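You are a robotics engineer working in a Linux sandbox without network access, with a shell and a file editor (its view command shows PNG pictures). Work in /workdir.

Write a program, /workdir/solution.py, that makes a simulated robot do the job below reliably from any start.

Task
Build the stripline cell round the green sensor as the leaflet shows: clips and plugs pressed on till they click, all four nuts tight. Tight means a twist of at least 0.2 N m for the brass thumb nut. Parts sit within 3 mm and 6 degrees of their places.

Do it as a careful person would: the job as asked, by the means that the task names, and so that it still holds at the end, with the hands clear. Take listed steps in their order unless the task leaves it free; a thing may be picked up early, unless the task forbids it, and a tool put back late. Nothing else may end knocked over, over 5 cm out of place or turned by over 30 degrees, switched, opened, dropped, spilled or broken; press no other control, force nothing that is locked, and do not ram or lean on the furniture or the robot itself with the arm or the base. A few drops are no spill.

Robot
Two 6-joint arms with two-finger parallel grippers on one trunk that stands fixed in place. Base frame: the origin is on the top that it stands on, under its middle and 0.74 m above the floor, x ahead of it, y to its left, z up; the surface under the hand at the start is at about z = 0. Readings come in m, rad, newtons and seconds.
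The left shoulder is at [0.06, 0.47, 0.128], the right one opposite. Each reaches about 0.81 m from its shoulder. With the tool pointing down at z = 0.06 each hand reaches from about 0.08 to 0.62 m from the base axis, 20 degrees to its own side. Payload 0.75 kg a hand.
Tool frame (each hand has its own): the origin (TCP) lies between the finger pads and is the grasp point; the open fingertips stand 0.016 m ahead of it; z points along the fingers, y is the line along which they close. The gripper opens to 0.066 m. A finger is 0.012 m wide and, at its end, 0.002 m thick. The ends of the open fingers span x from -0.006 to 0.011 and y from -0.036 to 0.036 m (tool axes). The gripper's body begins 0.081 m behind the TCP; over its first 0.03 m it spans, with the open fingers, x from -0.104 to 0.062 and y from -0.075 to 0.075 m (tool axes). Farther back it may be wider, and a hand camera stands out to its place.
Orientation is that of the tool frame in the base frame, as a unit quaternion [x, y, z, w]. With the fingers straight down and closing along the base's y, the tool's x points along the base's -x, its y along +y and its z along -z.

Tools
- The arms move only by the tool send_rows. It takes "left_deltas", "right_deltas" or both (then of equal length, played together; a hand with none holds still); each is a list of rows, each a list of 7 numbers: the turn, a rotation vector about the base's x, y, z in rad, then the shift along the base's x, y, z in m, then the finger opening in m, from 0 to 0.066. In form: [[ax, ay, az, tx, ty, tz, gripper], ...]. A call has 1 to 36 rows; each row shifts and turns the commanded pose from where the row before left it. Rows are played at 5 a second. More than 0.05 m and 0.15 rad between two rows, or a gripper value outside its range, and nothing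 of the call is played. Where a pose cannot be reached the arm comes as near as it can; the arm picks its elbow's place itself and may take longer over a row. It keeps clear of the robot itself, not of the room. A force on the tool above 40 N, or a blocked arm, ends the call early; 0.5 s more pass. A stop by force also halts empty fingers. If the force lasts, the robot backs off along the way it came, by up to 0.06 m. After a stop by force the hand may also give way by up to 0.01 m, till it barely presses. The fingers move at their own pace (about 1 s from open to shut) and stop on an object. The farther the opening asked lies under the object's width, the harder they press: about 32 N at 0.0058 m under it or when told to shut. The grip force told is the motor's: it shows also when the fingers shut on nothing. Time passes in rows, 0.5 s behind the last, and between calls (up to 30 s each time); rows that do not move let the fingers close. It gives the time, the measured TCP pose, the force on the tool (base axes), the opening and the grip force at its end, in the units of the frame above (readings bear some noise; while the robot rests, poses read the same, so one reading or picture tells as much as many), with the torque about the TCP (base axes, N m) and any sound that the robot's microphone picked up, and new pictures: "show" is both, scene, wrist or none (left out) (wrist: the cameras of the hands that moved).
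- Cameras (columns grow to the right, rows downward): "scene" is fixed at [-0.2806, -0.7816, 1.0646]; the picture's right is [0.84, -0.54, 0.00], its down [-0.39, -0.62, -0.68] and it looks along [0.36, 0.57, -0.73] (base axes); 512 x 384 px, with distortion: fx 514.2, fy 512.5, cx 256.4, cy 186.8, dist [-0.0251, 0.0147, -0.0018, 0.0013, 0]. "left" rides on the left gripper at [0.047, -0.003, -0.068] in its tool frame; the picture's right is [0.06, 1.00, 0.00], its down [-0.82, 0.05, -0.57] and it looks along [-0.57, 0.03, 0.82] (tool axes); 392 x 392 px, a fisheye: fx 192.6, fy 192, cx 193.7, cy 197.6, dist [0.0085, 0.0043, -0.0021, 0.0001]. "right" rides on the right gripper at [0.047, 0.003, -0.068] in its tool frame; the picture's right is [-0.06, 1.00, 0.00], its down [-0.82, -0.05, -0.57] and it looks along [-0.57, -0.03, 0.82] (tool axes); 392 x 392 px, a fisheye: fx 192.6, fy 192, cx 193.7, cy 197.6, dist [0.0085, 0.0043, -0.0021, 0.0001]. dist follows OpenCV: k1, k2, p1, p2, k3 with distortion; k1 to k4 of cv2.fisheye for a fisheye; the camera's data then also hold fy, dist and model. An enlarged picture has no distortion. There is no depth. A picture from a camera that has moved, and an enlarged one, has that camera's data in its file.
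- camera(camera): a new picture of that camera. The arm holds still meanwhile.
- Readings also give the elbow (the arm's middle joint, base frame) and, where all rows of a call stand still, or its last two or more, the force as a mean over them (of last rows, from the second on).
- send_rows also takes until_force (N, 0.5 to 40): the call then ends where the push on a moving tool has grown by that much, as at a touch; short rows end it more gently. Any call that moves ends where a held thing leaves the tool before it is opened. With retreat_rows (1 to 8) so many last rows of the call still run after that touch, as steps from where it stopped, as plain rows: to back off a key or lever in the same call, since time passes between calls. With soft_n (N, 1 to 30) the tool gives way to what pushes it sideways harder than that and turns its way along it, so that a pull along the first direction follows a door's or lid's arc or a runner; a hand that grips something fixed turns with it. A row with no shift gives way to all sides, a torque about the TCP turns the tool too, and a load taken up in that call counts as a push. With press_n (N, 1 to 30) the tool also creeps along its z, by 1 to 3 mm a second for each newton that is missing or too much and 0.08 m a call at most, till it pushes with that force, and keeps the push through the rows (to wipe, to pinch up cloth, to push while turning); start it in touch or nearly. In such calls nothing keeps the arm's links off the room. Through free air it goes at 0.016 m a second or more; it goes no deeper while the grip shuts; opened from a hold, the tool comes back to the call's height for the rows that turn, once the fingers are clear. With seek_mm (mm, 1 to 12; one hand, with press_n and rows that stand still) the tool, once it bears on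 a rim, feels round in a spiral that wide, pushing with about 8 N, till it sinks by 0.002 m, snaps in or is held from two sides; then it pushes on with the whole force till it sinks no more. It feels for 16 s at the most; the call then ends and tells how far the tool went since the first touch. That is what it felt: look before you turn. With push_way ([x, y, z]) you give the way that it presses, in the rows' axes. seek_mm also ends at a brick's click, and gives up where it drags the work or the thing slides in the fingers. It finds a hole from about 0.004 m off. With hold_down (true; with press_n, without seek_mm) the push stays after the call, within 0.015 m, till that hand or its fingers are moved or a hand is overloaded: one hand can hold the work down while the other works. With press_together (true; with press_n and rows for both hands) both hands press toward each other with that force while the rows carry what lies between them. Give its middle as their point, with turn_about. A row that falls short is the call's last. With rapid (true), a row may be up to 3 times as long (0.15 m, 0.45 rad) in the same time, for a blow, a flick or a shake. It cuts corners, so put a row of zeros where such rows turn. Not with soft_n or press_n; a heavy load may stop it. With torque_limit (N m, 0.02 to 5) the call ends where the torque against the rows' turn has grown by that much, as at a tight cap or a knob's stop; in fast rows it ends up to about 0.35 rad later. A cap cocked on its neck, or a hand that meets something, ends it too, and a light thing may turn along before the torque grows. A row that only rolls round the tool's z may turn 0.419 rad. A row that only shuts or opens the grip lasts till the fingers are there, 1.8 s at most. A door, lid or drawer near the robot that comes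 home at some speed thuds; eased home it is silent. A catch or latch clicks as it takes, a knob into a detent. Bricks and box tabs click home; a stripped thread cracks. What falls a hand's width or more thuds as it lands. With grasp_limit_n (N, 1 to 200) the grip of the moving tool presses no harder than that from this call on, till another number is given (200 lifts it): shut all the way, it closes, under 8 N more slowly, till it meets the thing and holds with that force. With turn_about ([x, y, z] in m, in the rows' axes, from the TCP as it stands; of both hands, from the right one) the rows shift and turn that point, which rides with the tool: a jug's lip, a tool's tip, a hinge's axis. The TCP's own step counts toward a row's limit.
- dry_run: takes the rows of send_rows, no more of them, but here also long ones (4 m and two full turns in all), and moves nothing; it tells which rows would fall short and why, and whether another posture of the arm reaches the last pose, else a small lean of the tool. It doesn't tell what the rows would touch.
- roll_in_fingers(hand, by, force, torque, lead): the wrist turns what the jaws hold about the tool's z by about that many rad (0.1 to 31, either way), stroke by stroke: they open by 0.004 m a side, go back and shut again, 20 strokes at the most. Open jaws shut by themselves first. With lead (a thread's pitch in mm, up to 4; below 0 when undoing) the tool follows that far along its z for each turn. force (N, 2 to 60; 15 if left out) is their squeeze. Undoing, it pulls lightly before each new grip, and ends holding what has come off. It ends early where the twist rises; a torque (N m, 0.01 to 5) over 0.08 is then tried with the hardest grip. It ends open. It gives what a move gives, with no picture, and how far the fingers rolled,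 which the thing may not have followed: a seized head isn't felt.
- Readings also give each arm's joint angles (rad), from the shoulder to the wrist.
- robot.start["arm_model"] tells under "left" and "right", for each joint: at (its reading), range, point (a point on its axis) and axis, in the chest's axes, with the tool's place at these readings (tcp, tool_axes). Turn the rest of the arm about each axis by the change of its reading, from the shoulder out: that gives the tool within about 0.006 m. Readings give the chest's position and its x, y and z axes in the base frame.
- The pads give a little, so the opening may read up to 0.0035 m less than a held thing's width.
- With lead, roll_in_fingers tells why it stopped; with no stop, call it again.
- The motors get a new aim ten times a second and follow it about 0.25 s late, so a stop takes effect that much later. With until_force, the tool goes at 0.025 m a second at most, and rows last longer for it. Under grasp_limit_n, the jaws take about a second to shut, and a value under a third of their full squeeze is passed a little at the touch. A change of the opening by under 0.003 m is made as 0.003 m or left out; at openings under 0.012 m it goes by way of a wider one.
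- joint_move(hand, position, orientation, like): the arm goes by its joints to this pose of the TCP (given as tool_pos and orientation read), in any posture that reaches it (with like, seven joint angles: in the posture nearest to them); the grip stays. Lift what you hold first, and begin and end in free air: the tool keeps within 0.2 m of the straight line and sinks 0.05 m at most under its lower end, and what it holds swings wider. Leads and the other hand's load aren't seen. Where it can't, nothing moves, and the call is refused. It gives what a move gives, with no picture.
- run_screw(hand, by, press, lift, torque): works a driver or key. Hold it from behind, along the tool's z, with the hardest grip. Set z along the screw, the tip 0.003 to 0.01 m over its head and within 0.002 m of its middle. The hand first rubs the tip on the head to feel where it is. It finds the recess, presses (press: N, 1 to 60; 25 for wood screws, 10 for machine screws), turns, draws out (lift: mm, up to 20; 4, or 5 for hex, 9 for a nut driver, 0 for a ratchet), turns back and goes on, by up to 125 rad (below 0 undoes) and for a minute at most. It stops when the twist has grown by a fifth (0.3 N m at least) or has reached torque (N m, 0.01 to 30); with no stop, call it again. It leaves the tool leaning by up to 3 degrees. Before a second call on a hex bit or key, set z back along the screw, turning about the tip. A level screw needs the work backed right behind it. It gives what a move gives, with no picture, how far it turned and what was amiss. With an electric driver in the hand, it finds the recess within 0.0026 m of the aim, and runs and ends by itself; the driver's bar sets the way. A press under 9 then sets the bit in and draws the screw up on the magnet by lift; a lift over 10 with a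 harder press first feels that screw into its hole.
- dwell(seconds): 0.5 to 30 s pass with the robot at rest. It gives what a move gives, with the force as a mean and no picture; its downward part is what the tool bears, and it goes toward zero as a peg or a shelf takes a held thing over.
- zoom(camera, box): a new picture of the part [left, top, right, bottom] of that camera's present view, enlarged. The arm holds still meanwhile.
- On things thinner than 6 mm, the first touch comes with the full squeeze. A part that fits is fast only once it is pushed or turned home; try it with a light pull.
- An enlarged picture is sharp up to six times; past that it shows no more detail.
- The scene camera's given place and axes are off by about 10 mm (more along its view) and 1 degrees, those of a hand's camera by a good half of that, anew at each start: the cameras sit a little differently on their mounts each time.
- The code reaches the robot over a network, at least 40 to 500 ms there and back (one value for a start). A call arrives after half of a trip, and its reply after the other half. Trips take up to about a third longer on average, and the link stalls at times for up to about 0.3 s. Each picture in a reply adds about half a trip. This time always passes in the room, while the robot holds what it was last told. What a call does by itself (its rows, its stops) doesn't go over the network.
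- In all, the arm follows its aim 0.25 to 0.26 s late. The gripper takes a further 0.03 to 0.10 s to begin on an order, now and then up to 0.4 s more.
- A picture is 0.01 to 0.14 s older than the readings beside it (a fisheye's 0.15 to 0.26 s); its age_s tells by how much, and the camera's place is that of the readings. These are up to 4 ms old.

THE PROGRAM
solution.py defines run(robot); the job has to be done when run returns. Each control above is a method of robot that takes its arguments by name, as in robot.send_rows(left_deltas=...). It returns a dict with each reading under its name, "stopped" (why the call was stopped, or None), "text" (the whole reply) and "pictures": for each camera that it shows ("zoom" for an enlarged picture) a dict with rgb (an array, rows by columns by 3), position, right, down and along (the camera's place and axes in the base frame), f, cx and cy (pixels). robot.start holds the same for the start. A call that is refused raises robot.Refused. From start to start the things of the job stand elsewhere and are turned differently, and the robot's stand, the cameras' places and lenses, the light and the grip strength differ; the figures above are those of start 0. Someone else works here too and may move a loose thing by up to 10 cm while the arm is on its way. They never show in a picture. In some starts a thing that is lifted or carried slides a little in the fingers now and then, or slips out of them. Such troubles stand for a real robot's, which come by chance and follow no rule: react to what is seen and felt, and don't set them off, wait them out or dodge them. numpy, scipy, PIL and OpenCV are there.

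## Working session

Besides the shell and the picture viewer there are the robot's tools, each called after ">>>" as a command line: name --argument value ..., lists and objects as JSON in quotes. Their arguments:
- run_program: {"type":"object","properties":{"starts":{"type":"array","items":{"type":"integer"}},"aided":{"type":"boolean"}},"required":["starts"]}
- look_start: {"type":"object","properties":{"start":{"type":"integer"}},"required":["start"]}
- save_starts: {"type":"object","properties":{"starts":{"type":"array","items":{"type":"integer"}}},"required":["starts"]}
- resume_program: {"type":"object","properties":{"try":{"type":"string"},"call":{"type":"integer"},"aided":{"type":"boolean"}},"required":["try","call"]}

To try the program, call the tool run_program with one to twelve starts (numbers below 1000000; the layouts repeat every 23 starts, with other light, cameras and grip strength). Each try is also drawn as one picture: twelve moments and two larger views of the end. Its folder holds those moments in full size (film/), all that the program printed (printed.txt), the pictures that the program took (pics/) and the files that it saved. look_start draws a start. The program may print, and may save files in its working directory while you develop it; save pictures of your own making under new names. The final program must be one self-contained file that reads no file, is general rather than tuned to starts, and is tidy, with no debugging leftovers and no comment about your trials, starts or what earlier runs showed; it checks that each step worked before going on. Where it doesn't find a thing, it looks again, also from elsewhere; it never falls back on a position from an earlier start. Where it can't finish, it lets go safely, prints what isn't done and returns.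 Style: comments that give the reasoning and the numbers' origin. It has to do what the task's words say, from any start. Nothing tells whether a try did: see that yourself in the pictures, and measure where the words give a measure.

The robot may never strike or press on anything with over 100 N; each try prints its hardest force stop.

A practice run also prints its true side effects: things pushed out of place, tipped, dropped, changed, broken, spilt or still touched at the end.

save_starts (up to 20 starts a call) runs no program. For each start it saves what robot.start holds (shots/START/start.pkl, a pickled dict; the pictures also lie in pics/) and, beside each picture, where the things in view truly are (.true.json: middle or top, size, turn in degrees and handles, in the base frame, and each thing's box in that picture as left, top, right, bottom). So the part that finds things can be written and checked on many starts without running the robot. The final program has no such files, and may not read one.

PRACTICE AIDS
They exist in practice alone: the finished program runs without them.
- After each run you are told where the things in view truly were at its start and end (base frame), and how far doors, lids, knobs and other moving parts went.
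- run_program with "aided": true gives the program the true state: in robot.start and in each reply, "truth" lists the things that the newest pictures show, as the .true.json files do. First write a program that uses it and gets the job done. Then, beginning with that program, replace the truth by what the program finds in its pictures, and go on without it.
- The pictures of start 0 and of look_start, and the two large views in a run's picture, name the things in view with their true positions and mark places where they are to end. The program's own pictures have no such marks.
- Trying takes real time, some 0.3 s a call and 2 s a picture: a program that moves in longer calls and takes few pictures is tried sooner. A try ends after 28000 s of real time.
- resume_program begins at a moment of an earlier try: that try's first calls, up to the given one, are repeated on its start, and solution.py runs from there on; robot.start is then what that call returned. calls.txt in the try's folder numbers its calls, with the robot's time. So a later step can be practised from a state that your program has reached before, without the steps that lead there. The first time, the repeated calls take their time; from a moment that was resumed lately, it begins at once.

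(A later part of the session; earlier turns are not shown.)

View /workdir/tmp/a.png

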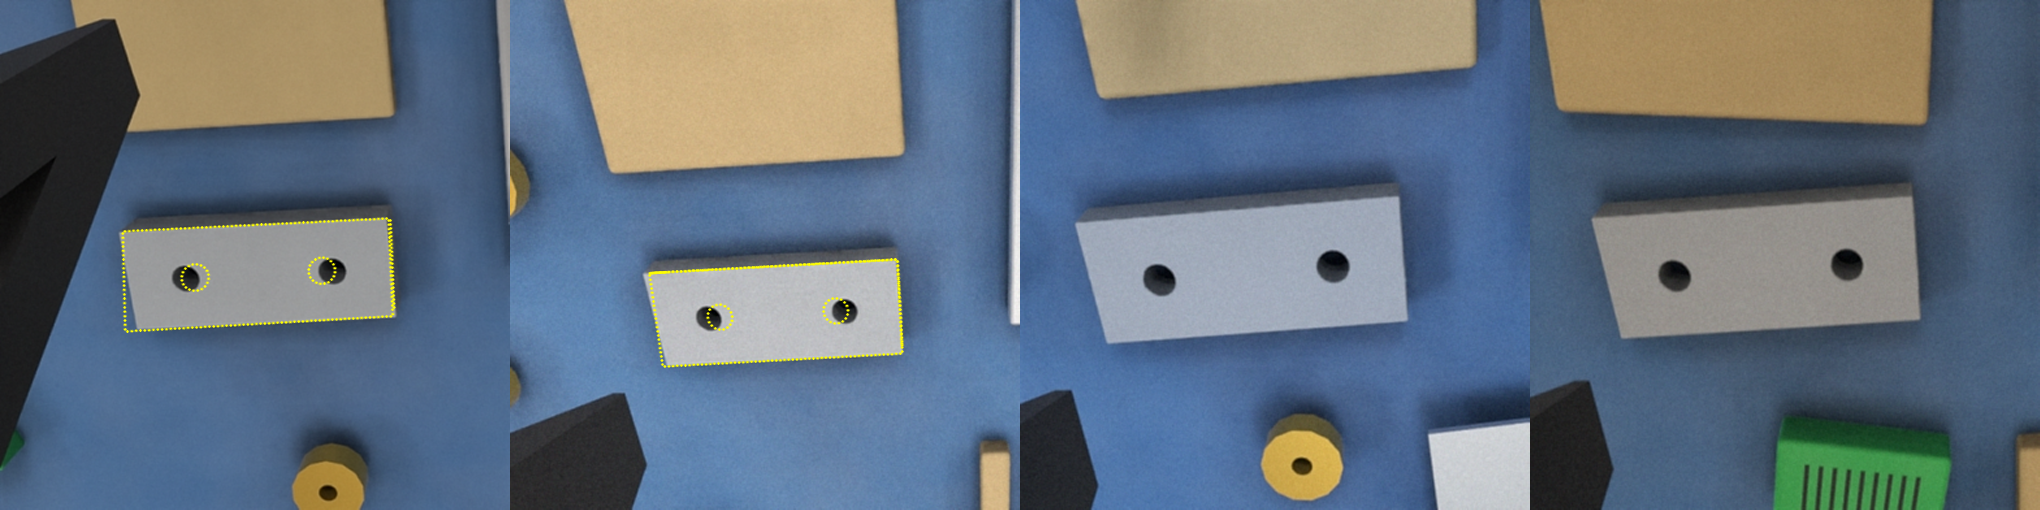

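```bash
cd /workdir && wc -l src/* dev/*.py && cat src/10_geom.py src/20_cam.py
```

```text
    97 src/10_geom.py
    72 src/20_cam.py
   184 src/30_solids.py
   139 src/35_parts.py
    61 src/38_view.py
   153 src/40_fit.py
    88 src/50_kin.py
   129 src/60_arm.py
   137 src/65_calib.py
   110 src/70_find.py
   113 src/75_bench.py
   117 src/80_plan.py
    92 src/85_job.py
  1492 dev/_all.py
    43 dev/cam0.py
    19 dev/col1.py
    34 dev/col2.py
    12 dev/ctl1.py
    15 dev/ctl2.py
    64 dev/dimfit.py
    53 dev/dims.py
    18 dev/e1.py
    26 dev/e2.py
    23 dev/e3.py
    31 dev/e4.py
    26 dev/exp_head.py
    14 dev/fing1.py
    69 dev/fing2.py
    22 dev/head.py
    32 dev/kin1.py
    41 dev/kin2.py
    58 dev/lib.py
     5 dev/mk.py
    38 dev/platefit.py
    12 dev/s1.py
    17 dev/t1.py
    14 dev/t10.py
    16 dev/t11.py
    15 dev/t12.py
    14 dev/t2.py
     5 dev/t3.py
    27 dev/t4.py
    11 dev/t5.py
    14 dev/t6.py
    20 dev/t7.py
    24 dev/t8.py
    20 dev/t9.py
    21 dev/x0.py
    26 dev/x1.py
    24 dev/x2.py
    10 dev/x3.py
    15 dev/x4.py
  3932 total
import copy
import functools
import itertools

import numpy as np
import cv2
from scipy import ndimage
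from scipy.spatial import ConvexHull
from scipy.spatial.transform import Rotation


# ---------------------------------------------------------------------------------------------
# Poses are 4 x 4 matrices, alone or stacked. Lengths are in metres and angles in radians.

X, Y, Z = np.eye(3)
MM, DEG = 0.001, np.pi / 180
AROUND = np.vstack([np.eye(3), -np.eye(3)])
norm = np.linalg.norm


def unit(v):
    v = np.asarray(v, float)
    return v / np.maximum(norm(v, axis=-1, keepdims=True), 1e-12)


def turn(vector):
    return Rotation.from_rotvec(np.array(vector, float).reshape(-1, 3)).as_matrix().reshape(np.shape(vector) + (3,))


def about(axis, angle):
    return turn(np.multiply.outer(angle, axis))


def frame(R=np.eye(3), p=np.zeros(3)):
    T = np.zeros(np.broadcast_shapes(np.shape(R)[:-2], np.shape(p)[:-1]) + (4, 4))
    T[..., :3, :3], T[..., :3, 3], T[..., 3, 3] = R, p, 1
    return T


def flat(x, y, z=0.0, yaw=0.0):
    return frame(about(Z, yaw), [x, y, z])


def inverse(T):
    back = np.swapaxes(T[..., :3, :3], -1, -2)
    return frame(back, -(back @ T[..., :3, 3:])[..., 0])


def apply(T, points):
    shift = T[..., None, :3, 3] if T.ndim > 2 else T[:3, 3]
    return np.asarray(points, float) @ np.swapaxes(T[..., :3, :3], -1, -2) + shift


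def shifted(T, step):
    return frame(T[..., :3, :3], T[..., :3, 3] + step)


def nudged(T, step):
    """T moved by (shift, rotation vector about its own origin), both in the outer frame's axes."""
    return frame(turn(step[..., 3:]) @ T[..., :3, :3], T[..., :3, 3] + step[..., :3])


def gap(A, B):
    """The step for which nudged(B, step) is A."""
    R = A[..., :3, :3] @ np.swapaxes(B[..., :3, :3], -1, -2)
    return np.concatenate([A[..., :3, 3] - B[..., :3, 3], Rotation.from_matrix(R).as_rotvec()], -1)


def yaw_of(T):
    return np.arctan2(T[1, 0], T[0, 0])


def wrap(angle, period=2 * np.pi):
    return (angle + period / 2) % period - period / 2


def angle_between(a, b):
    return np.arctan2(norm(np.cross(a, b), axis=-1), np.sum(np.multiply(a, b), -1))


def swing(a, b):
    """The shortest rotation that takes direction a to direction b."""
    axis = np.cross(unit(a), unit(b))
    if norm(axis) < 1e-9:
        axis = np.cross(a, [0.6, 0.8, 0.01])
    return about(unit(axis), angle_between(a, b))


def certainty(*sigmas):
    """Information matrix of independent errors."""
    return np.diag(1 / np.hstack(sigmas) ** 2)


def derivative(function, x, h=1e-6):
    """The function's value at x and its Jacobian there."""
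    value = function(x)
    return value, np.stack([(function(x + h * e) - value) / h for e in np.eye(len(x))], -1)


class Picture:
    """One picture with its lens. Points are given in the camera's own axes (right, down, along)."""

    def __init__(self, data):
        self.rgb = data["rgb"]
        self.f = np.array([data["f"], data.get("fy", data["f"])], float)
        self.c = np.array([data["cx"], data["cy"]], float)
        self.model = data.get("model")
        self.dist = data.get("dist")
        u, _, vt = np.linalg.svd(np.array([data["right"], data["down"], data["along"]], float).T)
        self.told = frame(u @ vt, data["position"])
        self.size = np.array(self.rgb.shape[1::-1])
        smooth = cv2.GaussianBlur(self.rgb.astype(np.float32), (0, 0), 0.7)
        self.soft = np.sqrt(smooth + 4)                  # the root evens out the grain of dark and bright things
        # Red and blue against green, and green itself. In logarithms, exposure and colour cast only shift these;
        # the 12 keeps the grain of black things from counting as colour.
        self.hue = np.log(smooth + 12) @ np.float32([[1, 0, 0], [-1, -1, 1], [0, 1, 0]])

    @property
    def grid(self):
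        return np.indices(self.size[::-1])[::-1].transpose(1, 2, 0)

    def _bend(self, t):
        k, t2 = self.dist, t * t
        return 1 + t2 * (k[0] + t2 * (k[1] + t2 * (k[2] + t2 * k[3])))

    def _radial(self, x):
        k1, k2, p1, p2, k3 = self.dist
        a, b = x[..., 0], x[..., 1]
        r2 = np.minimum(a * a + b * b, 2.0)
        g = 1 + r2 * (k1 + r2 * (k2 + r2 * k3))
        return np.stack([a * g + 2 * p1 * a * b + p2 * (r2 + 2 * a * a),
                         b * g + p1 * (r2 + 2 * b * b) + 2 * p2 * a * b], -1)

    def pixel(self, q):
        if self.model == "fisheye":
            r = np.hypot(q[..., 0], q[..., 1]) + 1e-12
            t = np.minimum(np.arctan2(r, q[..., 2]), 1.7)
            x = q[..., :2] * (t * self._bend(t) / r)[..., None]
        else:
            x = q[..., :2] / np.maximum(q[..., 2:], 1e-4)
            if self.model == "radial":
                x = self._radial(x)
        return x * self.f + self.c

    def ray(self, uv):
        x = (np.asarray(uv, float) - self.c) / self.f
        if self.model == "fisheye":
            bent = norm(x, axis=-1) + 1e-12
            t = bent
            for _ in range(5):
                t = bent / self._bend(t)
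            return np.concatenate([x * (np.sin(t) / bent)[..., None], np.cos(t)[..., None]], -1)
        if self.model == "radial":
            seen = x
            for _ in range(5):
                x = x + seen - self._radial(x)
        return unit(np.concatenate([x, np.ones_like(x[..., :1])], -1))

    def shows(self, uv, margin=3):
        inside = np.all((uv >= margin) & (uv <= self.size - 1 - margin), axis=-1)
        if self.model == "fisheye":                      # the corners lie outside the image circle
            inside &= norm(uv - self.c, axis=-1) < 205 - margin
        return inside

    def sample(self, layer, uv):
        uv = np.clip(uv, -10, 2000).astype(np.float32)
        grid = uv.reshape(uv.shape[0], -1, 2)
        out = cv2.remap(layer, grid[..., 0], grid[..., 1], cv2.INTER_LINEAR, borderMode=cv2.BORDER_REPLICATE)
        return out.reshape(uv.shape[:-1] + layer.shape[2:])
```

```bash
cd /workdir && cat src/30_solids.py src/35_parts.py
```

```text
# Each material's typical look (8-bit RGB), then the mean and spread of its hue less that of the blue bench top.
LOOKS = dict(table=((72, 110, 165), (0.01, -0.01, -0.05), (0.05, 0.05, 0.25)),
             grey=((185, 192, 198), (0.24, -0.24, 0.3), (0.06, 0.07, 0.35)),
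             black=((30, 32, 36), (0.18, -0.15, -1.1), (0.09, 0.1, 0.35)),
             wood=((185, 165, 120), (0.4, -0.56, 0.33), (0.04, 0.05, 0.2)),
             brass=((175, 140, 45), (0.46, -0.92, 0.2), (0.07, 0.14, 0.35)),
             copper=((215, 125, 70), (0.7, -0.68, 0), (0.08, 0.12, 0.3)),
             green=((50, 160, 85), (-0.45, -0.72, 0.25), (0.15, 0.12, 0.35)),
             red=((200, 45, 45), (1.27, -0.35, -0.5), (0.25, 0.1, 0.4)),
             blue=((40, 90, 205), (-0.23, 0.26, -0.05), (0.08, 0.07, 0.35)))
MATERIALS = list(LOOKS)
TONES, HUES, HUE_SPREADS = (np.float32(column) for column in zip(*LOOKS.values()))
TONES = np.sqrt(TONES + 4)
TABLE, GREY, BLACK, WOOD = range(4)


def spaced(length, step, least=2):
    n = max(least, int(round(length / step)))
    return (np.arange(n) + 0.5) / n


def edge(points, tangent, face, other, eye, bevel=0.0):
    """Rows of (point, tangent, outward direction, point without bevel) along the edge between two faces."""
    outward, shown = unit(face + other), points
    if bevel:
        core = points - bevel * (face + other)
        across = unit(np.cross(tangent, core - eye))
        shown = core + bevel * across * np.sign(np.sum(across * outward, -1, keepdims=True))
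    return np.hstack(np.broadcast_arrays(shown, tangent, outward, points))


class Convex:
    """A convex solid, given by its corners. It hides what lies behind it, and shows no edges."""

    def __init__(self, colour, corners):
        self.colour = MATERIALS.index(colour)
        self.corners = np.asarray(corners, float)
        self.planes = np.unique(ConvexHull(self.corners).equations.round(9), axis=0)

    def hit(self, eye, rays):
        """How far along each ray the solid begins (inf for a miss)."""
        toward = rays @ self.planes[:, :3].T
        toward = np.where(np.abs(toward) < 1e-12, 1e-12, toward)
        t = -(self.planes[:, :3] @ eye + self.planes[:, 3]) / toward
        enter = np.where(toward < 0, t, -np.inf).max(-1)
        leave = np.where(toward > 0, t, np.inf).min(-1)
        return np.where((enter < leave) & (enter > 0), enter, np.inf)

    def edges(self, eye, step):
        return []


class Slab(Convex):
    """A convex outline (counterclockwise) drawn up from z0 to z1."""

    def __init__(self, colour, outline, z0, z1, foot=True, bevel=0.0):
        self.outline, self.z0, self.z1, self.foot, self.bevel = np.asarray(outline, float), z0, z1, foot, bevel
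        super().__init__(colour, [[x, y, z] for x, y in self.outline for z in (z0, z1)])

    def edges(self, eye, step):
        found = []
        ring = np.c_[self.outline, np.zeros(len(self.outline))]
        along = unit(np.roll(ring, -1, 0) - ring)
        outward = np.cross(along, Z)
        facing = np.einsum("ij,ij->i", eye - ring, outward) > 0

        def line(a, b, faces, seen):
            if seen[0] ^ seen[1] or (seen[0] and not self.bevel):      # a rounded edge shows only in outline
                length = norm(b - a) - 2 * self.bevel
                points = a + unit(b - a) * (self.bevel + length * spaced(length, step, 1)[:, None])
                found.append(edge(points, unit(b - a), *faces, eye, self.bevel))
        for i, (a, b) in enumerate(zip(ring, np.roll(ring, -1, 0))):
            line(a + Z * self.z1, b + Z * self.z1, (outward[i], Z), (facing[i], eye[2] > self.z1))
            if self.foot:
                line(a + Z * self.z0, b + Z * self.z0, (outward[i], -Z), (facing[i], eye[2] < self.z0))
            if facing[i] != facing[i - 1] and self.z1 - self.z0 > 2 * step:
                line(a + Z * self.z0, a + Z * self.z1, (outward[i], outward[i - 1]), (True, False))
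        return found


def box(colour, x0, x1, y0, y1, z0, z1, **options):
    return Slab(colour, [(x0, y0), (x1, y0), (x1, y1), (x0, y1)], z0, z1, **options)


class Round:
    """An upright cylinder; with z0 equal to z1, a flat disc (a painted ring, the mouth of a hole)."""

    def __init__(self, colour, radius, z0, z1, x=0.0, y=0.0, foot=True, bevel=0.0):
        self.colour = MATERIALS.index(colour)
        self.radius, self.z0, self.z1, self.at = radius, z0, z1, np.array([x, y, 0.0])
        self.foot, self.bevel = foot, bevel
        ring = [(np.cos(a), np.sin(a)) for a in np.arange(12) * np.pi / 6]
        self.corners = np.array([[x + radius * c, y + radius * s, z] for c, s in ring for z in (z0, z1)])

    def hit(self, eye, rays):
        e = eye - self.at
        a = rays[..., 0] ** 2 + rays[..., 1] ** 2 + 1e-15
        b = rays[..., 0] * e[0] + rays[..., 1] * e[1]
        square = b * b - a * (e[0] ** 2 + e[1] ** 2 - self.radius ** 2)
        root = np.sqrt(np.maximum(square, 0))
        dz = np.where(np.abs(rays[..., 2]) < 1e-12, 1e-12, rays[..., 2])
        t0, t1 = (self.z0 - 2e-5 - e[2]) / dz, (self.z1 + 2e-5 - e[2]) / dz
        enter = np.maximum((-b - root) / a, np.minimum(t0, t1))
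        leave = np.minimum((-b + root) / a, np.maximum(t0, t1))
        return np.where((square > 0) & (enter < leave) & (enter > 0), enter, np.inf)

    def edges(self, eye, step):
        e = eye - self.at
        a = 2 * np.pi * spaced(2 * np.pi * self.radius, step, 8)
        out = np.c_[np.cos(a), np.sin(a), 0 * a]
        side_seen = out @ e > self.radius

        def rim(chosen, z, up, bevel=0.0):
            o = out[chosen]
            return edge(self.at + self.radius * o + Z * z, np.cross(Z, o), o, Z * up, eye, bevel)
        if self.z0 == self.z1:
            return [rim(a > 0, self.z0, np.sign(e[2] - self.z0))]
        top_seen = e[2] > self.z1
        found = [rim(side_seen ^ top_seen if self.bevel else side_seen | top_seen, self.z1, 1, self.bevel)]
        if self.foot:
            found.append(rim(side_seen | (e[2] < self.z0), self.z0, -1))
        far = np.hypot(e[0], e[1])
        if far > 1.2 * self.radius:
            length = self.z1 - self.z0 - self.bevel
            for side in (-1, 1):
                o = about(Z, side * np.arccos(self.radius / far)) @ (e * [1, 1, 0]) / far
                points = self.at + self.radius * o + Z * (self.z0 + length * spaced(length, step)[:, None])
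                found.append(edge(points, Z, o, o, eye))
        return found


class Body:
    """Solids that share a pose."""

    def __init__(self, solids, pose):
        self.solids, self.pose = solids, pose
        self.own_corners = np.vstack([solid.corners for solid in solids])
        self.own_middle = (self.own_corners.min(0) + self.own_corners.max(0)) / 2
        self.radius = 1.04 * norm(self.own_corners - self.own_middle, axis=1).max()

    @property
    def at(self):
        return self.pose[:3, 3]

    @property
    def middle(self):
        return apply(self.pose, self.own_middle)

    @property
    def corners(self):
        return apply(self.pose, self.own_corners)

    def moved(self, pose):
        twin = copy.copy(self)
        twin.pose = pose
        return twin

    def edges(self, eye, step):
        """Edge samples in the outer frame: points, tangents, outward directions, and the sharp edges' points."""
        own = apply(inverse(self.pose), eye)
        rows = np.vstack([row for solid in self.solids for row in solid.edges(own, step)])
        R = self.pose[:3, :3]
        return apply(self.pose, rows[:, :3]), rows[:, 3:6] @ R.T, rows[:, 6:9] @ R.T, apply(self.pose, rows[:, 9:])


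def cast(bodies, eye, rays):
    """Distance, material and index of the body that each ray meets first (-1: none)."""
    depth = np.full(rays.shape[:-1], np.inf)
    material = np.zeros(rays.shape[:-1], int)
    which = np.full(rays.shape[:-1], -1)
    for i, body in enumerate(bodies):
        toward = body.middle - eye
        spare = toward @ toward - body.radius ** 2
        near = rays @ toward > (np.sqrt(spare) if spare > 0 else -np.inf)
        if near.any():
            own_eye, own_rays = apply(inverse(body.pose), eye), rays[near] @ body.pose[:3, :3]
            hits = np.array([solid.hit(own_eye, own_rays) for solid in body.solids])
            first = hits.min(0) < depth[near]
            near[near] = first
            depth[near], which[near] = hits.min(0)[first], i
            material[near] = np.array([solid.colour for solid in body.solids])[hits.argmin(0)[first]]
    return depth, material, which


# ---------------------------------------------------------------------------------------------
# The kit and the hand. Their measures (in mm) were taken from enlarged pictures.

def rod(colour, radius, z0, z1, x=0, y=0, bevel=0, **options):
    return Round(colour, *np.array([radius, z0, z1, x, y]) * MM, bevel=bevel * MM, **options)


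def block(colour, xs, ys, zs, bevel=0, **options):
    return box(colour, *np.r_[sorted(xs), sorted(ys), sorted(zs)] * MM, bevel=bevel * MM, **options)


def hole(radius, z, x=0, y=0):
    """The mouth of a hole: a dark disc just off the face that it is in."""
    z += 0.05 if z > 0 else -0.05
    return rod("black", radius, z, z, x, y)


def surface(solids, step):
    """Points all over the solids, about `step` apart."""
    points = []
    for solid in solids:
        for triangle in solid.corners[ConvexHull(solid.corners).simplices]:
            n = int(2 * np.ptp(triangle, axis=0).max() / step) + 1
            points.append(np.array([(a, b, n - a - b) for a in range(n + 1) for b in range(n + 1 - a)]) / n @ triangle)
    points = np.vstack(points)
    sparse = points[np.unique(points // step, axis=0, return_index=True)[1]]
    return np.vstack([sparse] + [solid.corners for solid in solids])


# The plate's frame has x across the plate, y along it toward the blue jack, and its origin on the top face.
PLATE_TOP = 11 * MM
JACK_Y, PIN_Y, STUD_X, STUD_Y = 140, 90, 56, 52
JACK_H, PIN_H, STUD_H = 12.5, 45, 88
SIGNS = (1, -1)
PINS = [(0, s * PIN_Y) for s in SIGNS]
STUDS = [(u * STUD_X, s * STUD_Y) for s in SIGNS for u in SIGNS]

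PLATE = [block("grey", (-75, 75), (-165, 165), (-8, 0), foot=False)]
PLATE += [rod("grey", 3, 0, STUD_H, x, y, bevel=1.5) for x, y in STUDS]
for s, colour in zip(SIGNS, ("blue", "red")):
    PLATE += [rod(colour, 16, 0.7, 0.7, 0, s * JACK_Y), rod("grey", 9, 0, JACK_H, 0, s * JACK_Y, foot=False),
              hole(4, JACK_H, 0, s * JACK_Y), rod("brass", 3, 0, PIN_H, 0, s * PIN_Y, bevel=1.2),
              block("grey", (-22.3, 22.3), (s * 29.5, s * 32.3), (0, 5), foot=False)]
    PLATE += [block("grey", (u * 19.5, u * 22.3), (s * 12, s * 29.5), (0, 5), foot=False) for u in SIGNS]

UPRIGHT, INVERTED, LYING = np.eye(3), about(Y, np.pi), about(Y, np.pi / 2)


class Kind:
    """A sort of part. Its frame stands on the face that it is seated on, with z up as it is built in.

    The pads close on its `width`, `hold` above that face. `rests` are the ways in which it can lie loose.
    `seats` are its places on the plate, and it first meets its pin, stud or socket `entry` above them.
    """

    def __init__(self, name, colour, solids, width, hold, rests, seats, entry):
        self.name, self.colour, self.solids, self.rests = name, MATERIALS.index(colour), solids, rests
        self.width, self.hold, self.entry = width * MM, hold * MM, entry * MM
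        self.seats = [frame(p=np.array(seat) * MM) for seat in seats]
        self.round = isinstance(solids[0], Round)
        self.points = surface([solid for solid in solids if solid.z1 > solid.z0], 8 * MM)
        self.large = np.ptp(solids[0].corners) > 0.15


def tube(radius, length, bore):
    return [rod("grey", radius, 0, length), hole(bore, 0), hole(bore, length)]


def plug(colour, length, y):
    solids = [rod(colour, 8.3, 11, length, bevel=1.5, foot=False), rod("grey", 9.2, 0, 11), rod("grey", 3.1, -8.3, 0)]
    return Kind(f"{colour} plug", colour, solids, 16.6, 20, ANY_WAY, [(0, y, JACK_H)], 8.3)


ANY_WAY = [UPRIGHT, LYING, INVERTED]
STRIP_OUTLINE = np.array([(10, -100), (24, -60), (24, 60), (10, 100), (-10, 100), (-24, 60), (-24, -60), (-10, -100)])
SENSOR = Kind("sensor", "green", [block("green", (-18, 18), (-28, 28), (0, 18), bevel=2)],
              36, 12, [UPRIGHT], [(0, 0, 0)], 5)
INSULATOR = Kind("insulator", "grey", tube(10, 34, 3.25),
                 20, 22, [UPRIGHT, LYING], [(x, y, 0) for x, y in PINS], PIN_H)
STRIP = Kind("strip", "copper", [Slab("copper", STRIP_OUTLINE * MM, 0, 2 * MM)] + [hole(3.4, 2, x, y) for x, y in PINS],
             48, 1.5, [UPRIGHT], [(0, 0, 34)], PIN_H - 34)
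CLIP = Kind("clip", "black", [rod("black", 8, 0, 15, bevel=2), hole(3.1, 0)],
            16, 8.5, ANY_WAY, [(x, y, 36) for x, y in PINS], PIN_H - 36)
PILLAR = Kind("pillar", "grey", tube(9, 72, 3.4),
              18, 58, [UPRIGHT, LYING], [(x, y, 0) for x, y in STUDS], STUD_H)
ROOF = Kind("roof", "black", [block("grey", (-70, 70), (-100, 100), (0, 3)),
                              block("black", (-8.5, 8.5), (-24.5, 24.5), (3, 27), bevel=2)]
            + [hole(3.5, 3, x, y) for x, y in STUDS], 17, 14, [UPRIGHT], [(0, 0, 72)], STUD_H - 72)
NUT = Kind("nut", "brass", [rod("brass", 12.75, 6, 17), rod("brass", 8, 0, 6), hole(3.3, 0), hole(3.3, 17)],
           25.5, 11, ANY_WAY, [(x, y, 75) for x, y in STUDS], STUD_H - 75)
BLUE_PLUG, RED_PLUG = plug("blue", 40, JACK_Y), plug("red", 30, -JACK_Y)
STEPS = [SENSOR, INSULATOR, STRIP, CLIP, PILLAR, ROOF, NUT, BLUE_PLUG, RED_PLUG]       # the leaflet's order
# This grey block is no part of the cell, but unless it is known it can be taken for pillars on their sides.
HOLDER = Kind("holder", "grey", [block("grey", (-15, 15), (-40, 40), (0, 20))] + [hole(4, 20, 0, s * 19) for s in SIGNS],
              30, 0, [UPRIGHT], [(0, 0, 0)], 0)
PEG = [rod("grey", 3, 0, 28)]                            # what a pillar stands on in its rack

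# A finger's corners in the tool frame, with y counted from the tip of its pad: its end, its root and its carriage.
FINGER = [np.array([(-1.5, 0, 16), (6, 0, 16), (8.5, 1.6, 16), (-1.5, 2, 16),
                    (-25.5, 6.7, -50), (-25.5, 26, -45), (21, 26, -45), (21, 6.7, -50), (16.6, 19.8, -25)]) * MM,
          block("black", (-28, 28), (7, 26), (-50, -45)).corners, block("black", (-18, 18), (7, 26), (-81, -45)).corners]
# The rest of the hand: its rail, its motor, and a camera on either side.
PALM = [block("black", *sides) for sides in (((-22, 22), (-72, 72), (-103, -81)), ((-30, 30), (-20, 20), (-135, -100)),
                                             ((-104, -55), (-21, 21), (-140, -100)), ((20, 62), (-8, 8), (-100, -81)),
                                             ((43, 62), (-8, 8), (-88, -66)))]


@functools.lru_cache(None)
def fingers(width):
    """Both fingers at this opening (mm), 0.7 mm thicker all round: no edge that near to them can be trusted."""
    skin = 0.7 * MM * AROUND
    return [Convex("black", ((corners[:, None] + skin).reshape(-1, 3) + Y * width * MM / 2) * [1, s, 1])
            for corners in FINGER for s in SIGNS]


FINGER_POINTS = surface([Convex("black", FINGER[0])], 5 * MM)
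CARRIAGE_POINTS = surface([Convex("black", corners) for corners in FINGER[1:]], 10 * MM)
PALM_POINTS = surface(PALM, 10 * MM)


def hand_points(opening):
    """Points on the fingers, and on the rest of the hand."""
    slim, bulky = (np.vstack([(points + Y * opening / 2) * [1, s, 1] for s in SIGNS])
                   for points in (FINGER_POINTS, CARRIAGE_POINTS))
    return slim, np.vstack([bulky, PALM_POINTS])


# The robot's own fixed parts: the camera mast, whose pole leans back, and the arms' feet.
STAND = [Body([rod("grey", 50, 0, 48), rod("black", 38, 48, 105)], frame()),
         Body([rod("black", 23, z, z + 25) for z in range(0, 400, 25)], frame(about(Y, -20 * DEG), [0, 0, 0.09]))]
STAND += [Body([rod("black", 105, 0, 15), rod("black", 68, 15, 170), block("black", (-200, 0), (-50, 50), (0, 70))],
               flat(0.06, s * 0.47)) for s in SIGNS]

# The leaflet is an A3 sheet that leans back on a wedge; the bench's back wall stands just behind it.
EASEL = [Convex("grey", [(x, y, z) for x, z in ((-0.006, 0), (0.15, 0), (0.135, 0.265)) for y in (-0.213, 0.213)])]
WALL = [block("grey", (160, 400), (-700, 700), (0, 700))]
LEAFLET_LEAN = frame(about(Y, -62.5 * DEG))
```

```bash
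cd /workdir && cat src/38_view.py src/40_fit.py src/50_kin.py
```

```text
class View(Picture):
    """A picture from a hand's camera, with the place of that camera and of the fingers."""

    def __init__(self, data, arm):
        super().__init__(data)
        self.q, self.tool, self.mount, self.table_hue = arm.q, arm.pose, arm.mount, arm.table_hue
        self.fingers = fingers(round(2 * arm.width / MM) / 2)

    @property
    def camera(self):
        return self.tool @ self.mount

    @property
    def eye(self):
        return self.camera[:3, 3]

    @property
    def hand(self):
        return Body(self.fingers, self.tool)

    def odds(self):
        """How likely each pixel is to show each material."""
        off = np.stack([np.square((self.hue - self.table_hue - mean) / spread).sum(-1)
                        for mean, spread in zip(HUES, HUE_SPREADS)], -1)
        fit = (1 + off / 8) ** -5                        # long tails, for highlights and shadows
        return fit / fit.sum(-1, keepdims=True)

    def project(self, points):
        return self.pixel(apply(inverse(self.camera), points))

    def sight(self, uv):
        return self.ray(uv) @ self.camera[:3, :3].T

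    def on_level(self, uv, z):
        rays = self.sight(uv)
        return self.eye + rays * ((z - self.eye[2]) / np.minimum(rays[..., 2:], -1e-3))

    def scale(self, point):
        """Pixels for each metre at this point."""
        return self.f[0] / max(norm(point - self.eye), 0.05)

    def covered(self, bodies, grow=0):
        """The pixels that these bodies or the fingers take up, or that lie outside the lens's circle."""
        coarse = self.grid[::2, ::2] + 0.5
        mask = (cast(bodies + [self.hand], self.eye, self.sight(coarse))[2] >= 0) | ~self.shows(coarse, 0)
        mask = cv2.resize(mask.astype(np.uint8), self.size.tolist(), interpolation=cv2.INTER_NEAREST)
        return cv2.dilate(mask, np.ones((2 * grow + 1,) * 2)) > 0

    def at(self, layer, uv):
        """The layer's values at the nearest pixels."""
        u, v = np.moveaxis(np.clip(np.rint(uv), 0, self.size - 1).astype(int), -1, 0)
        return layer[v, u]

    def clear_of(self, bodies, points):
        """Which of the points are in the picture, with neither these bodies nor the fingers before them."""
        ahead = points - self.eye
        unhidden = cast(bodies + [self.hand], self.eye, unit(ahead))[0] > norm(ahead, axis=-1) - 0.3 * MM
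        return unhidden & self.shows(self.project(points))


# ---------------------------------------------------------------------------------------------
# Fitting models to the edges in pictures

class Outline:
    """Where the targets' visible edges should lie in a view, and the materials to both sides of each."""

    def __init__(self, view, targets, others=None, pitch=4.0):
        eye = view.eye
        rows = [body.edges(eye, pitch / view.scale(body.middle)) for body in targets]
        p, t, out, sharp = (np.concatenate(column) for column in zip(*rows))
        uv = view.project(p)
        tangent = view.project(p + 1e-4 * t) - uv
        keep = norm(tangent, axis=1) * norm(p - eye, axis=1) > 0.15e-4 * view.f[0]      # not seen end on
        tangent = unit(tangent)
        normal = np.c_[-tangent[:, 1], tangent[:, 0]]
        # One ray tells whether the edge is hidden, and one to each side what it should look like.
        sight = sharp + 2e-4 * out - eye
        rays = np.stack([unit(sight)] + [view.sight(view.project(sharp) + s * normal) for s in (-1.5, 1.5)])
        depth, material, _ = cast(targets, eye, rays)
        keep &= depth[0] > norm(sight, axis=1) - 3e-4
        self.whole = int(keep.sum())
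        if others is not None:
            far, behind, _ = cast(others + [view.hand], eye, rays)
            keep &= view.shows(uv) & (far > norm(sight, axis=1) - 3e-4).all(0)
            material = np.where(far < depth, behind, material)
        self.p, self.uv, self.tangent, self.normal = p[keep], uv[keep], tangent[keep], normal[keep]
        self.materials = material[1:, keep].T
        self.count = int(keep.sum())


class Trace(Outline):
    """An outline with the picture's contrast across each of its edges."""
    STEP = 0.5                                           # px between the samples of a profile

    def __init__(self, view, targets, others, reach, pitch=4.0):
        super().__init__(view, targets, others, pitch)
        self.offsets = np.arange(-reach, reach + 1e-6, self.STEP)
        # How many pixels an edge moves across itself for each metre that its point moves.
        self.slope = np.stack([np.sum((view.project(self.p + 1e-5 * d) - self.uv) * self.normal, 1)
                               for d in (X, Y, Z)], 1) / 1e-5
        self.contrast = self._contrast(view) if self.count else np.zeros((0, len(self.offsets)))

    def _contrast(self, view):
        across = np.r_[self.offsets[0] - self.STEP, self.offsets, self.offsets[-1] + self.STEP]
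        grid = self.uv[:, None] + across[:, None] * self.normal[:, None]
        profile = np.mean([view.sample(view.soft, grid + s * self.tangent[:, None]) for s in (-1.2, 0, 1.2)], 0)
        change = (profile[:, 2:] - profile[:, :-2]) / (2 * self.STEP)

        def stress_hue(v):                               # shading changes brightness, but hardly the hue
            return v - 0.5 * v.mean(-1, keepdims=True)

        change = stress_hue(change)
        expected = stress_hue(TONES[self.materials[:, 1]] - TONES[self.materials[:, 0]])
        along = np.einsum("ijk,ik->ij", change, unit(expected))
        telling = norm(expected, axis=1) > 2.5
        size = np.where(telling[:, None], np.maximum(along, 0), 0.7 * norm(change, axis=-1))
        return size * view.shows(grid[:, 1:-1], 1)

    def match(self, guess, spread):
        """Where each edge most likely lies (px from its model), given a guess, and how far to trust it."""
        c = self.contrast
        padded = np.pad(c, ((0, 0), (1, 1)), mode="edge")
        left, right = padded[:, :-2], padded[:, 2:]
        peak = (c > left) & (c >= right)
        place = self.offsets + self.STEP * np.clip(0.5 * (left - right) / np.minimum(left - 2 * c + right, -1e-9), -1, 1)
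        strength = peak * c ** 2 / (c ** 2 + 0.25 ** 2) * c / (c.max(1, keepdims=True) + 1e-9)
        odds = strength * np.exp(-0.5 * ((place - guess[:, None]) / spread) ** 2)
        total = odds.sum(1)
        return (odds * place).sum(1) / (total + 1e-12), total / (total + 0.15)

    def jacobian(self, origin):
        """Edge shift for a (shift, turn about origin) of the model."""
        return np.c_[self.slope, np.cross(self.p - origin, self.slope)]


def solve_edges(traces, jacobians, prior, offset, spreads):
    """Most likely step of the unknowns, their information matrix and each edge's trust.

    `prior` is the information on the unknowns and `offset` how far they already are from its mean.
    The match window narrows from round to round, so that wrong edges drop out.
    """
    step = np.zeros(len(offset))
    for spread in spreads:
        info, pull, trusts = prior.copy(), -prior @ offset, []
        for trace, J in zip(traces, jacobians):
            place, trust = trace.match(J @ step, spread)
            weight = trust / max(1.0, spread) ** 2
            info = info + J.T @ (J * weight[:, None])
            pull = pull + J.T @ (weight * place)
            trusts.append(trust)
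        step = np.linalg.solve(info, pull)
    return step, info, np.concatenate(trusts)


def narrowing(reach):
    """Match windows (px) for round after round, from `reach` down to under a pixel."""
    rounds = []
    while reach > 1.2:
        rounds.append(reach * np.array([1, 0.8, 0.65, 0.55, 0.5]))
        reach /= 2
    return rounds + [np.array([1.2, 1, 0.8, 0.8])]


def fit_body(views, body, others, prior, reach, mean=None):
    """The body where its edges fit the views, the information on its middle's pose, and the edges' mean trust.

    `prior` is the information on the pose `mean` beforehand, and `reach` (m) how far off an edge may be.
    """
    to_middle = frame(p=body.own_middle)
    mean = (body.pose if mean is None else mean) @ to_middle
    scales = np.array([view.scale(body.middle) for view in views])
    for spreads in narrowing(reach * scales.max()):
        traces = [Trace(view, [body], others, 2 * spreads[0] * scale / scales.max() + 1, max(4, spreads[0]))
                  for view, scale in zip(views, scales)]
        step, info, trust = solve_edges(traces, [trace.jacobian(body.middle) for trace in traces], prior,
                                        gap(body.pose @ to_middle, mean), spreads)
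        body = body.moved(nudged(body.pose @ to_middle, step) @ inverse(to_middle))
    return body, info, trust.sum() / (len(trust) + 5)


def colour_match(view, body, others):
    """How well the picture has the body's colours where it should show, and what share of it does show."""
    corners = view.project(body.corners)
    uv = np.stack(np.meshgrid(*np.linspace(corners.min(0), corners.max(0), 24).T), -1).reshape(-1, 2)
    rays = view.sight(uv)
    depth, material, which = cast([body], view.eye, rays)
    shown = (depth < cast(others + [view.hand], view.eye, rays)[0]) & view.shows(uv)
    if not shown.any():
        return 0.0, 0.0
    return view.at(view.odds, uv[shown])[np.arange(shown.sum()), material[shown]].mean(), shown.sum() / (which == 0).sum()


def boundary(view, inner, outer, materials, same=False):
    """How well pairs of pixels show the given materials inside and something else outside.

    Another shade of the same material counts by half, unless that is the `same` that should lie behind.
    """
    def odds(uv):
        return np.take_along_axis(view.at(view.odds, uv), np.broadcast_to(materials, uv.shape[:-1])[..., None], -1)[..., 0]
    contrast = np.square(view.at(view.soft, inner) - view.at(view.soft, outer)).sum(-1)
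    return odds(inner) * np.maximum(1 - odds(outer), (1 if same else 0.5) * contrast / (contrast + 1))


def slide(view, body, shifts, margin, unknown, ground):
    """How well the body's outline fits when moved by each of the shifts, judged `margin` px to both sides of it."""
    outline = Outline(view, [body], pitch=max(2 * margin, 3))
    rim = (outline.materials == TABLE).sum(1) == 1
    inward = outline.normal[rim] * np.where(outline.materials[rim, 0] == TABLE, margin, -margin)[:, None]
    inner, outer = (outline.uv[rim] + s * inward + shifts[:, None] for s in SIGNS)
    blind = view.at(unknown, inner) | view.at(unknown, outer) | ~view.shows(inner, 0)
    return np.where(blind, 0.3, boundary(view, inner, outer, outline.materials[rim].max(1), ground == GREY)).mean(1)


# ---------------------------------------------------------------------------------------------
# Kinematics

JOINTS = [0, 1, 3, 4, 5, 6]                              # the third of the seven readings is no joint


class Chain:
    """The arm as its motors know it: waist, shoulder, elbow, and a wrist whose three axes meet."""

    def __init__(self, model, chest):
        shoulder, elbow, wrist = np.array(model["point"])[[1, 3, 5]]
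        self.shoulder = shoulder + chest
        self.lengths = norm(elbow - shoulder), norm(wrist - elbow), norm(model["tcp"] - wrist)
        self.limits = np.array(model["range"])[JOINTS]
        sense = model["axis"][0][2]                      # the left arm is the right one's mirror image
        self.senses = np.array([sense, 1, 1, sense, 1, sense])
        outward = about(Z, sense * model["at"][0]) @ X
        self.bend = np.arctan2((elbow - shoulder) @ outward, (elbow - shoulder)[2]) - model["at"][1]

    def links(self, q):
        """Elbow, wrist and tool pose."""
        a = np.moveaxis(q * self.senses, -1, 0)
        waist = about(Z, a[0])
        elbow = self.shoulder + self.lengths[0] * (waist @ about(Y, a[1] + self.bend))[..., 2]
        forearm = waist @ about(Y, a[1] + a[2])
        wrist = elbow + self.lengths[1] * forearm[..., 2]
        R = forearm @ about(Z, a[3]) @ about(Y, a[4]) @ about(Z, a[5])
        return elbow, wrist, frame(R, wrist + self.lengths[2] * R[..., 2])

    def pose(self, q):
        return self.links(q)[2]

    def solve(self, T):
        """Joint angles with the elbow up and the wrist bent down. Out of reach, the elbow is straight."""
        upper, fore, hand = self.lengths
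        d = T[..., :3, 3] - hand * T[..., :3, 2] - self.shoulder
        waist, out, far = np.arctan2(d[..., 1], d[..., 0]), np.hypot(d[..., 0], d[..., 1]), norm(d, axis=-1)
        first = np.arctan2(out, d[..., 2]) - np.arccos(np.clip((upper**2 + far**2 - fore**2) / (2 * upper * far), -1, 1))
        second = np.arctan2(out - upper * np.sin(first), d[..., 2] - upper * np.cos(first))
        W = np.swapaxes(about(Z, waist) @ about(Y, second), -1, -2) @ T[..., :3, :3]
        return self.senses * np.stack([waist, first - self.bend, second - first + self.bend,
                                       np.arctan2(W[..., 1, 2], W[..., 0, 2]), np.arccos(np.clip(W[..., 2, 2], -1, 1)),
                                       np.arctan2(W[..., 2, 1], -W[..., 2, 0])], -1)

    def room(self, q):
        """How far the joints are from their ends, a stretched elbow or a straight wrist (rad; below 0: beyond)."""
        ends = np.minimum(q - self.limits[:, 0], self.limits[:, 1] - q).min(-1) - 0.03
        return np.min([ends, q[..., 2] - self.bend - 0.3, q[..., 4] - 0.3, 2.0 - np.abs(q[..., 3])], 0)

    def angles_read(self, angles, position, orientation):
        """The joint readings are rounded to 1 mrad; the position, read to 0.1 mm, refines them."""
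        q = np.array(angles)[JOINTS]
        read = frame(Rotation.from_quat(orientation).as_matrix(), position)
        misses = gap(self.pose(q + 1e-5 * np.eye(7, 6, -1)), read) / np.repeat([0.08 * MM, 0.0008], 3)
        J = (misses[1:] - misses[0]).T / 1e-5
        return q - np.linalg.solve(J.T @ J + np.eye(6) / 0.0005**2, J.T @ misses[0])


class Bent:
    """The arm as it truly is: the chain with its errors, which are learnt from views of the base plate."""
    # Standard deviations: joint zeros; the base's shift and tilt; joint scales; sag of the shoulder,
    # elbow and wrist for each metre of lever; the hand's shift and turn on the wrist.
    SIGMAS = np.r_[0.03, 0.02, 0.02, 0.07, 0.05, 0.03, [3 * MM] * 3, 0.01, 0.01, 0.001,
                   [0.005] * 5, 0.01, 0.01, 0.02, 0.7 * MM, 0.7 * MM, 1.5 * MM, 0.003, 0.003, 0.001]
    MIDDLE = np.array([1.0, 0.4, 1.2, 0.0, 1.5])        # a posture over the bench

    def __init__(self, chain, errors=np.zeros(len(SIGMAS))):
        self.chain, self.errors = chain, errors
        self.base = nudged(frame(p=chain.shoulder), errors[6:12]) @ frame(p=-chain.shoulder)
        self.hand = nudged(frame(), errors[20:26])

    def _slip(self, q):
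        e = self.errors
        slip = np.zeros_like(q) + e[:6]
        slip[..., :5] += e[12:17] * (q[..., :5] - self.MIDDLE)
        pitches = np.stack([q[..., 1] + self.chain.bend, q[..., 1] + q[..., 2], q[..., 1] + q[..., 2] + q[..., 4]], -1)
        levers = np.cumsum((np.sin(pitches) * self.chain.lengths)[..., ::-1], -1)[..., ::-1]
        slip[..., [1, 2, 4]] += e[17:20] * levers
        return slip

    def pose(self, q):
        return self.base @ self.chain.pose(q + self._slip(q)) @ self.hand

    def solve(self, T):
        true = self.chain.solve(inverse(self.base) @ T @ inverse(self.hand))
        return true - self._slip(true - self._slip(true))
```

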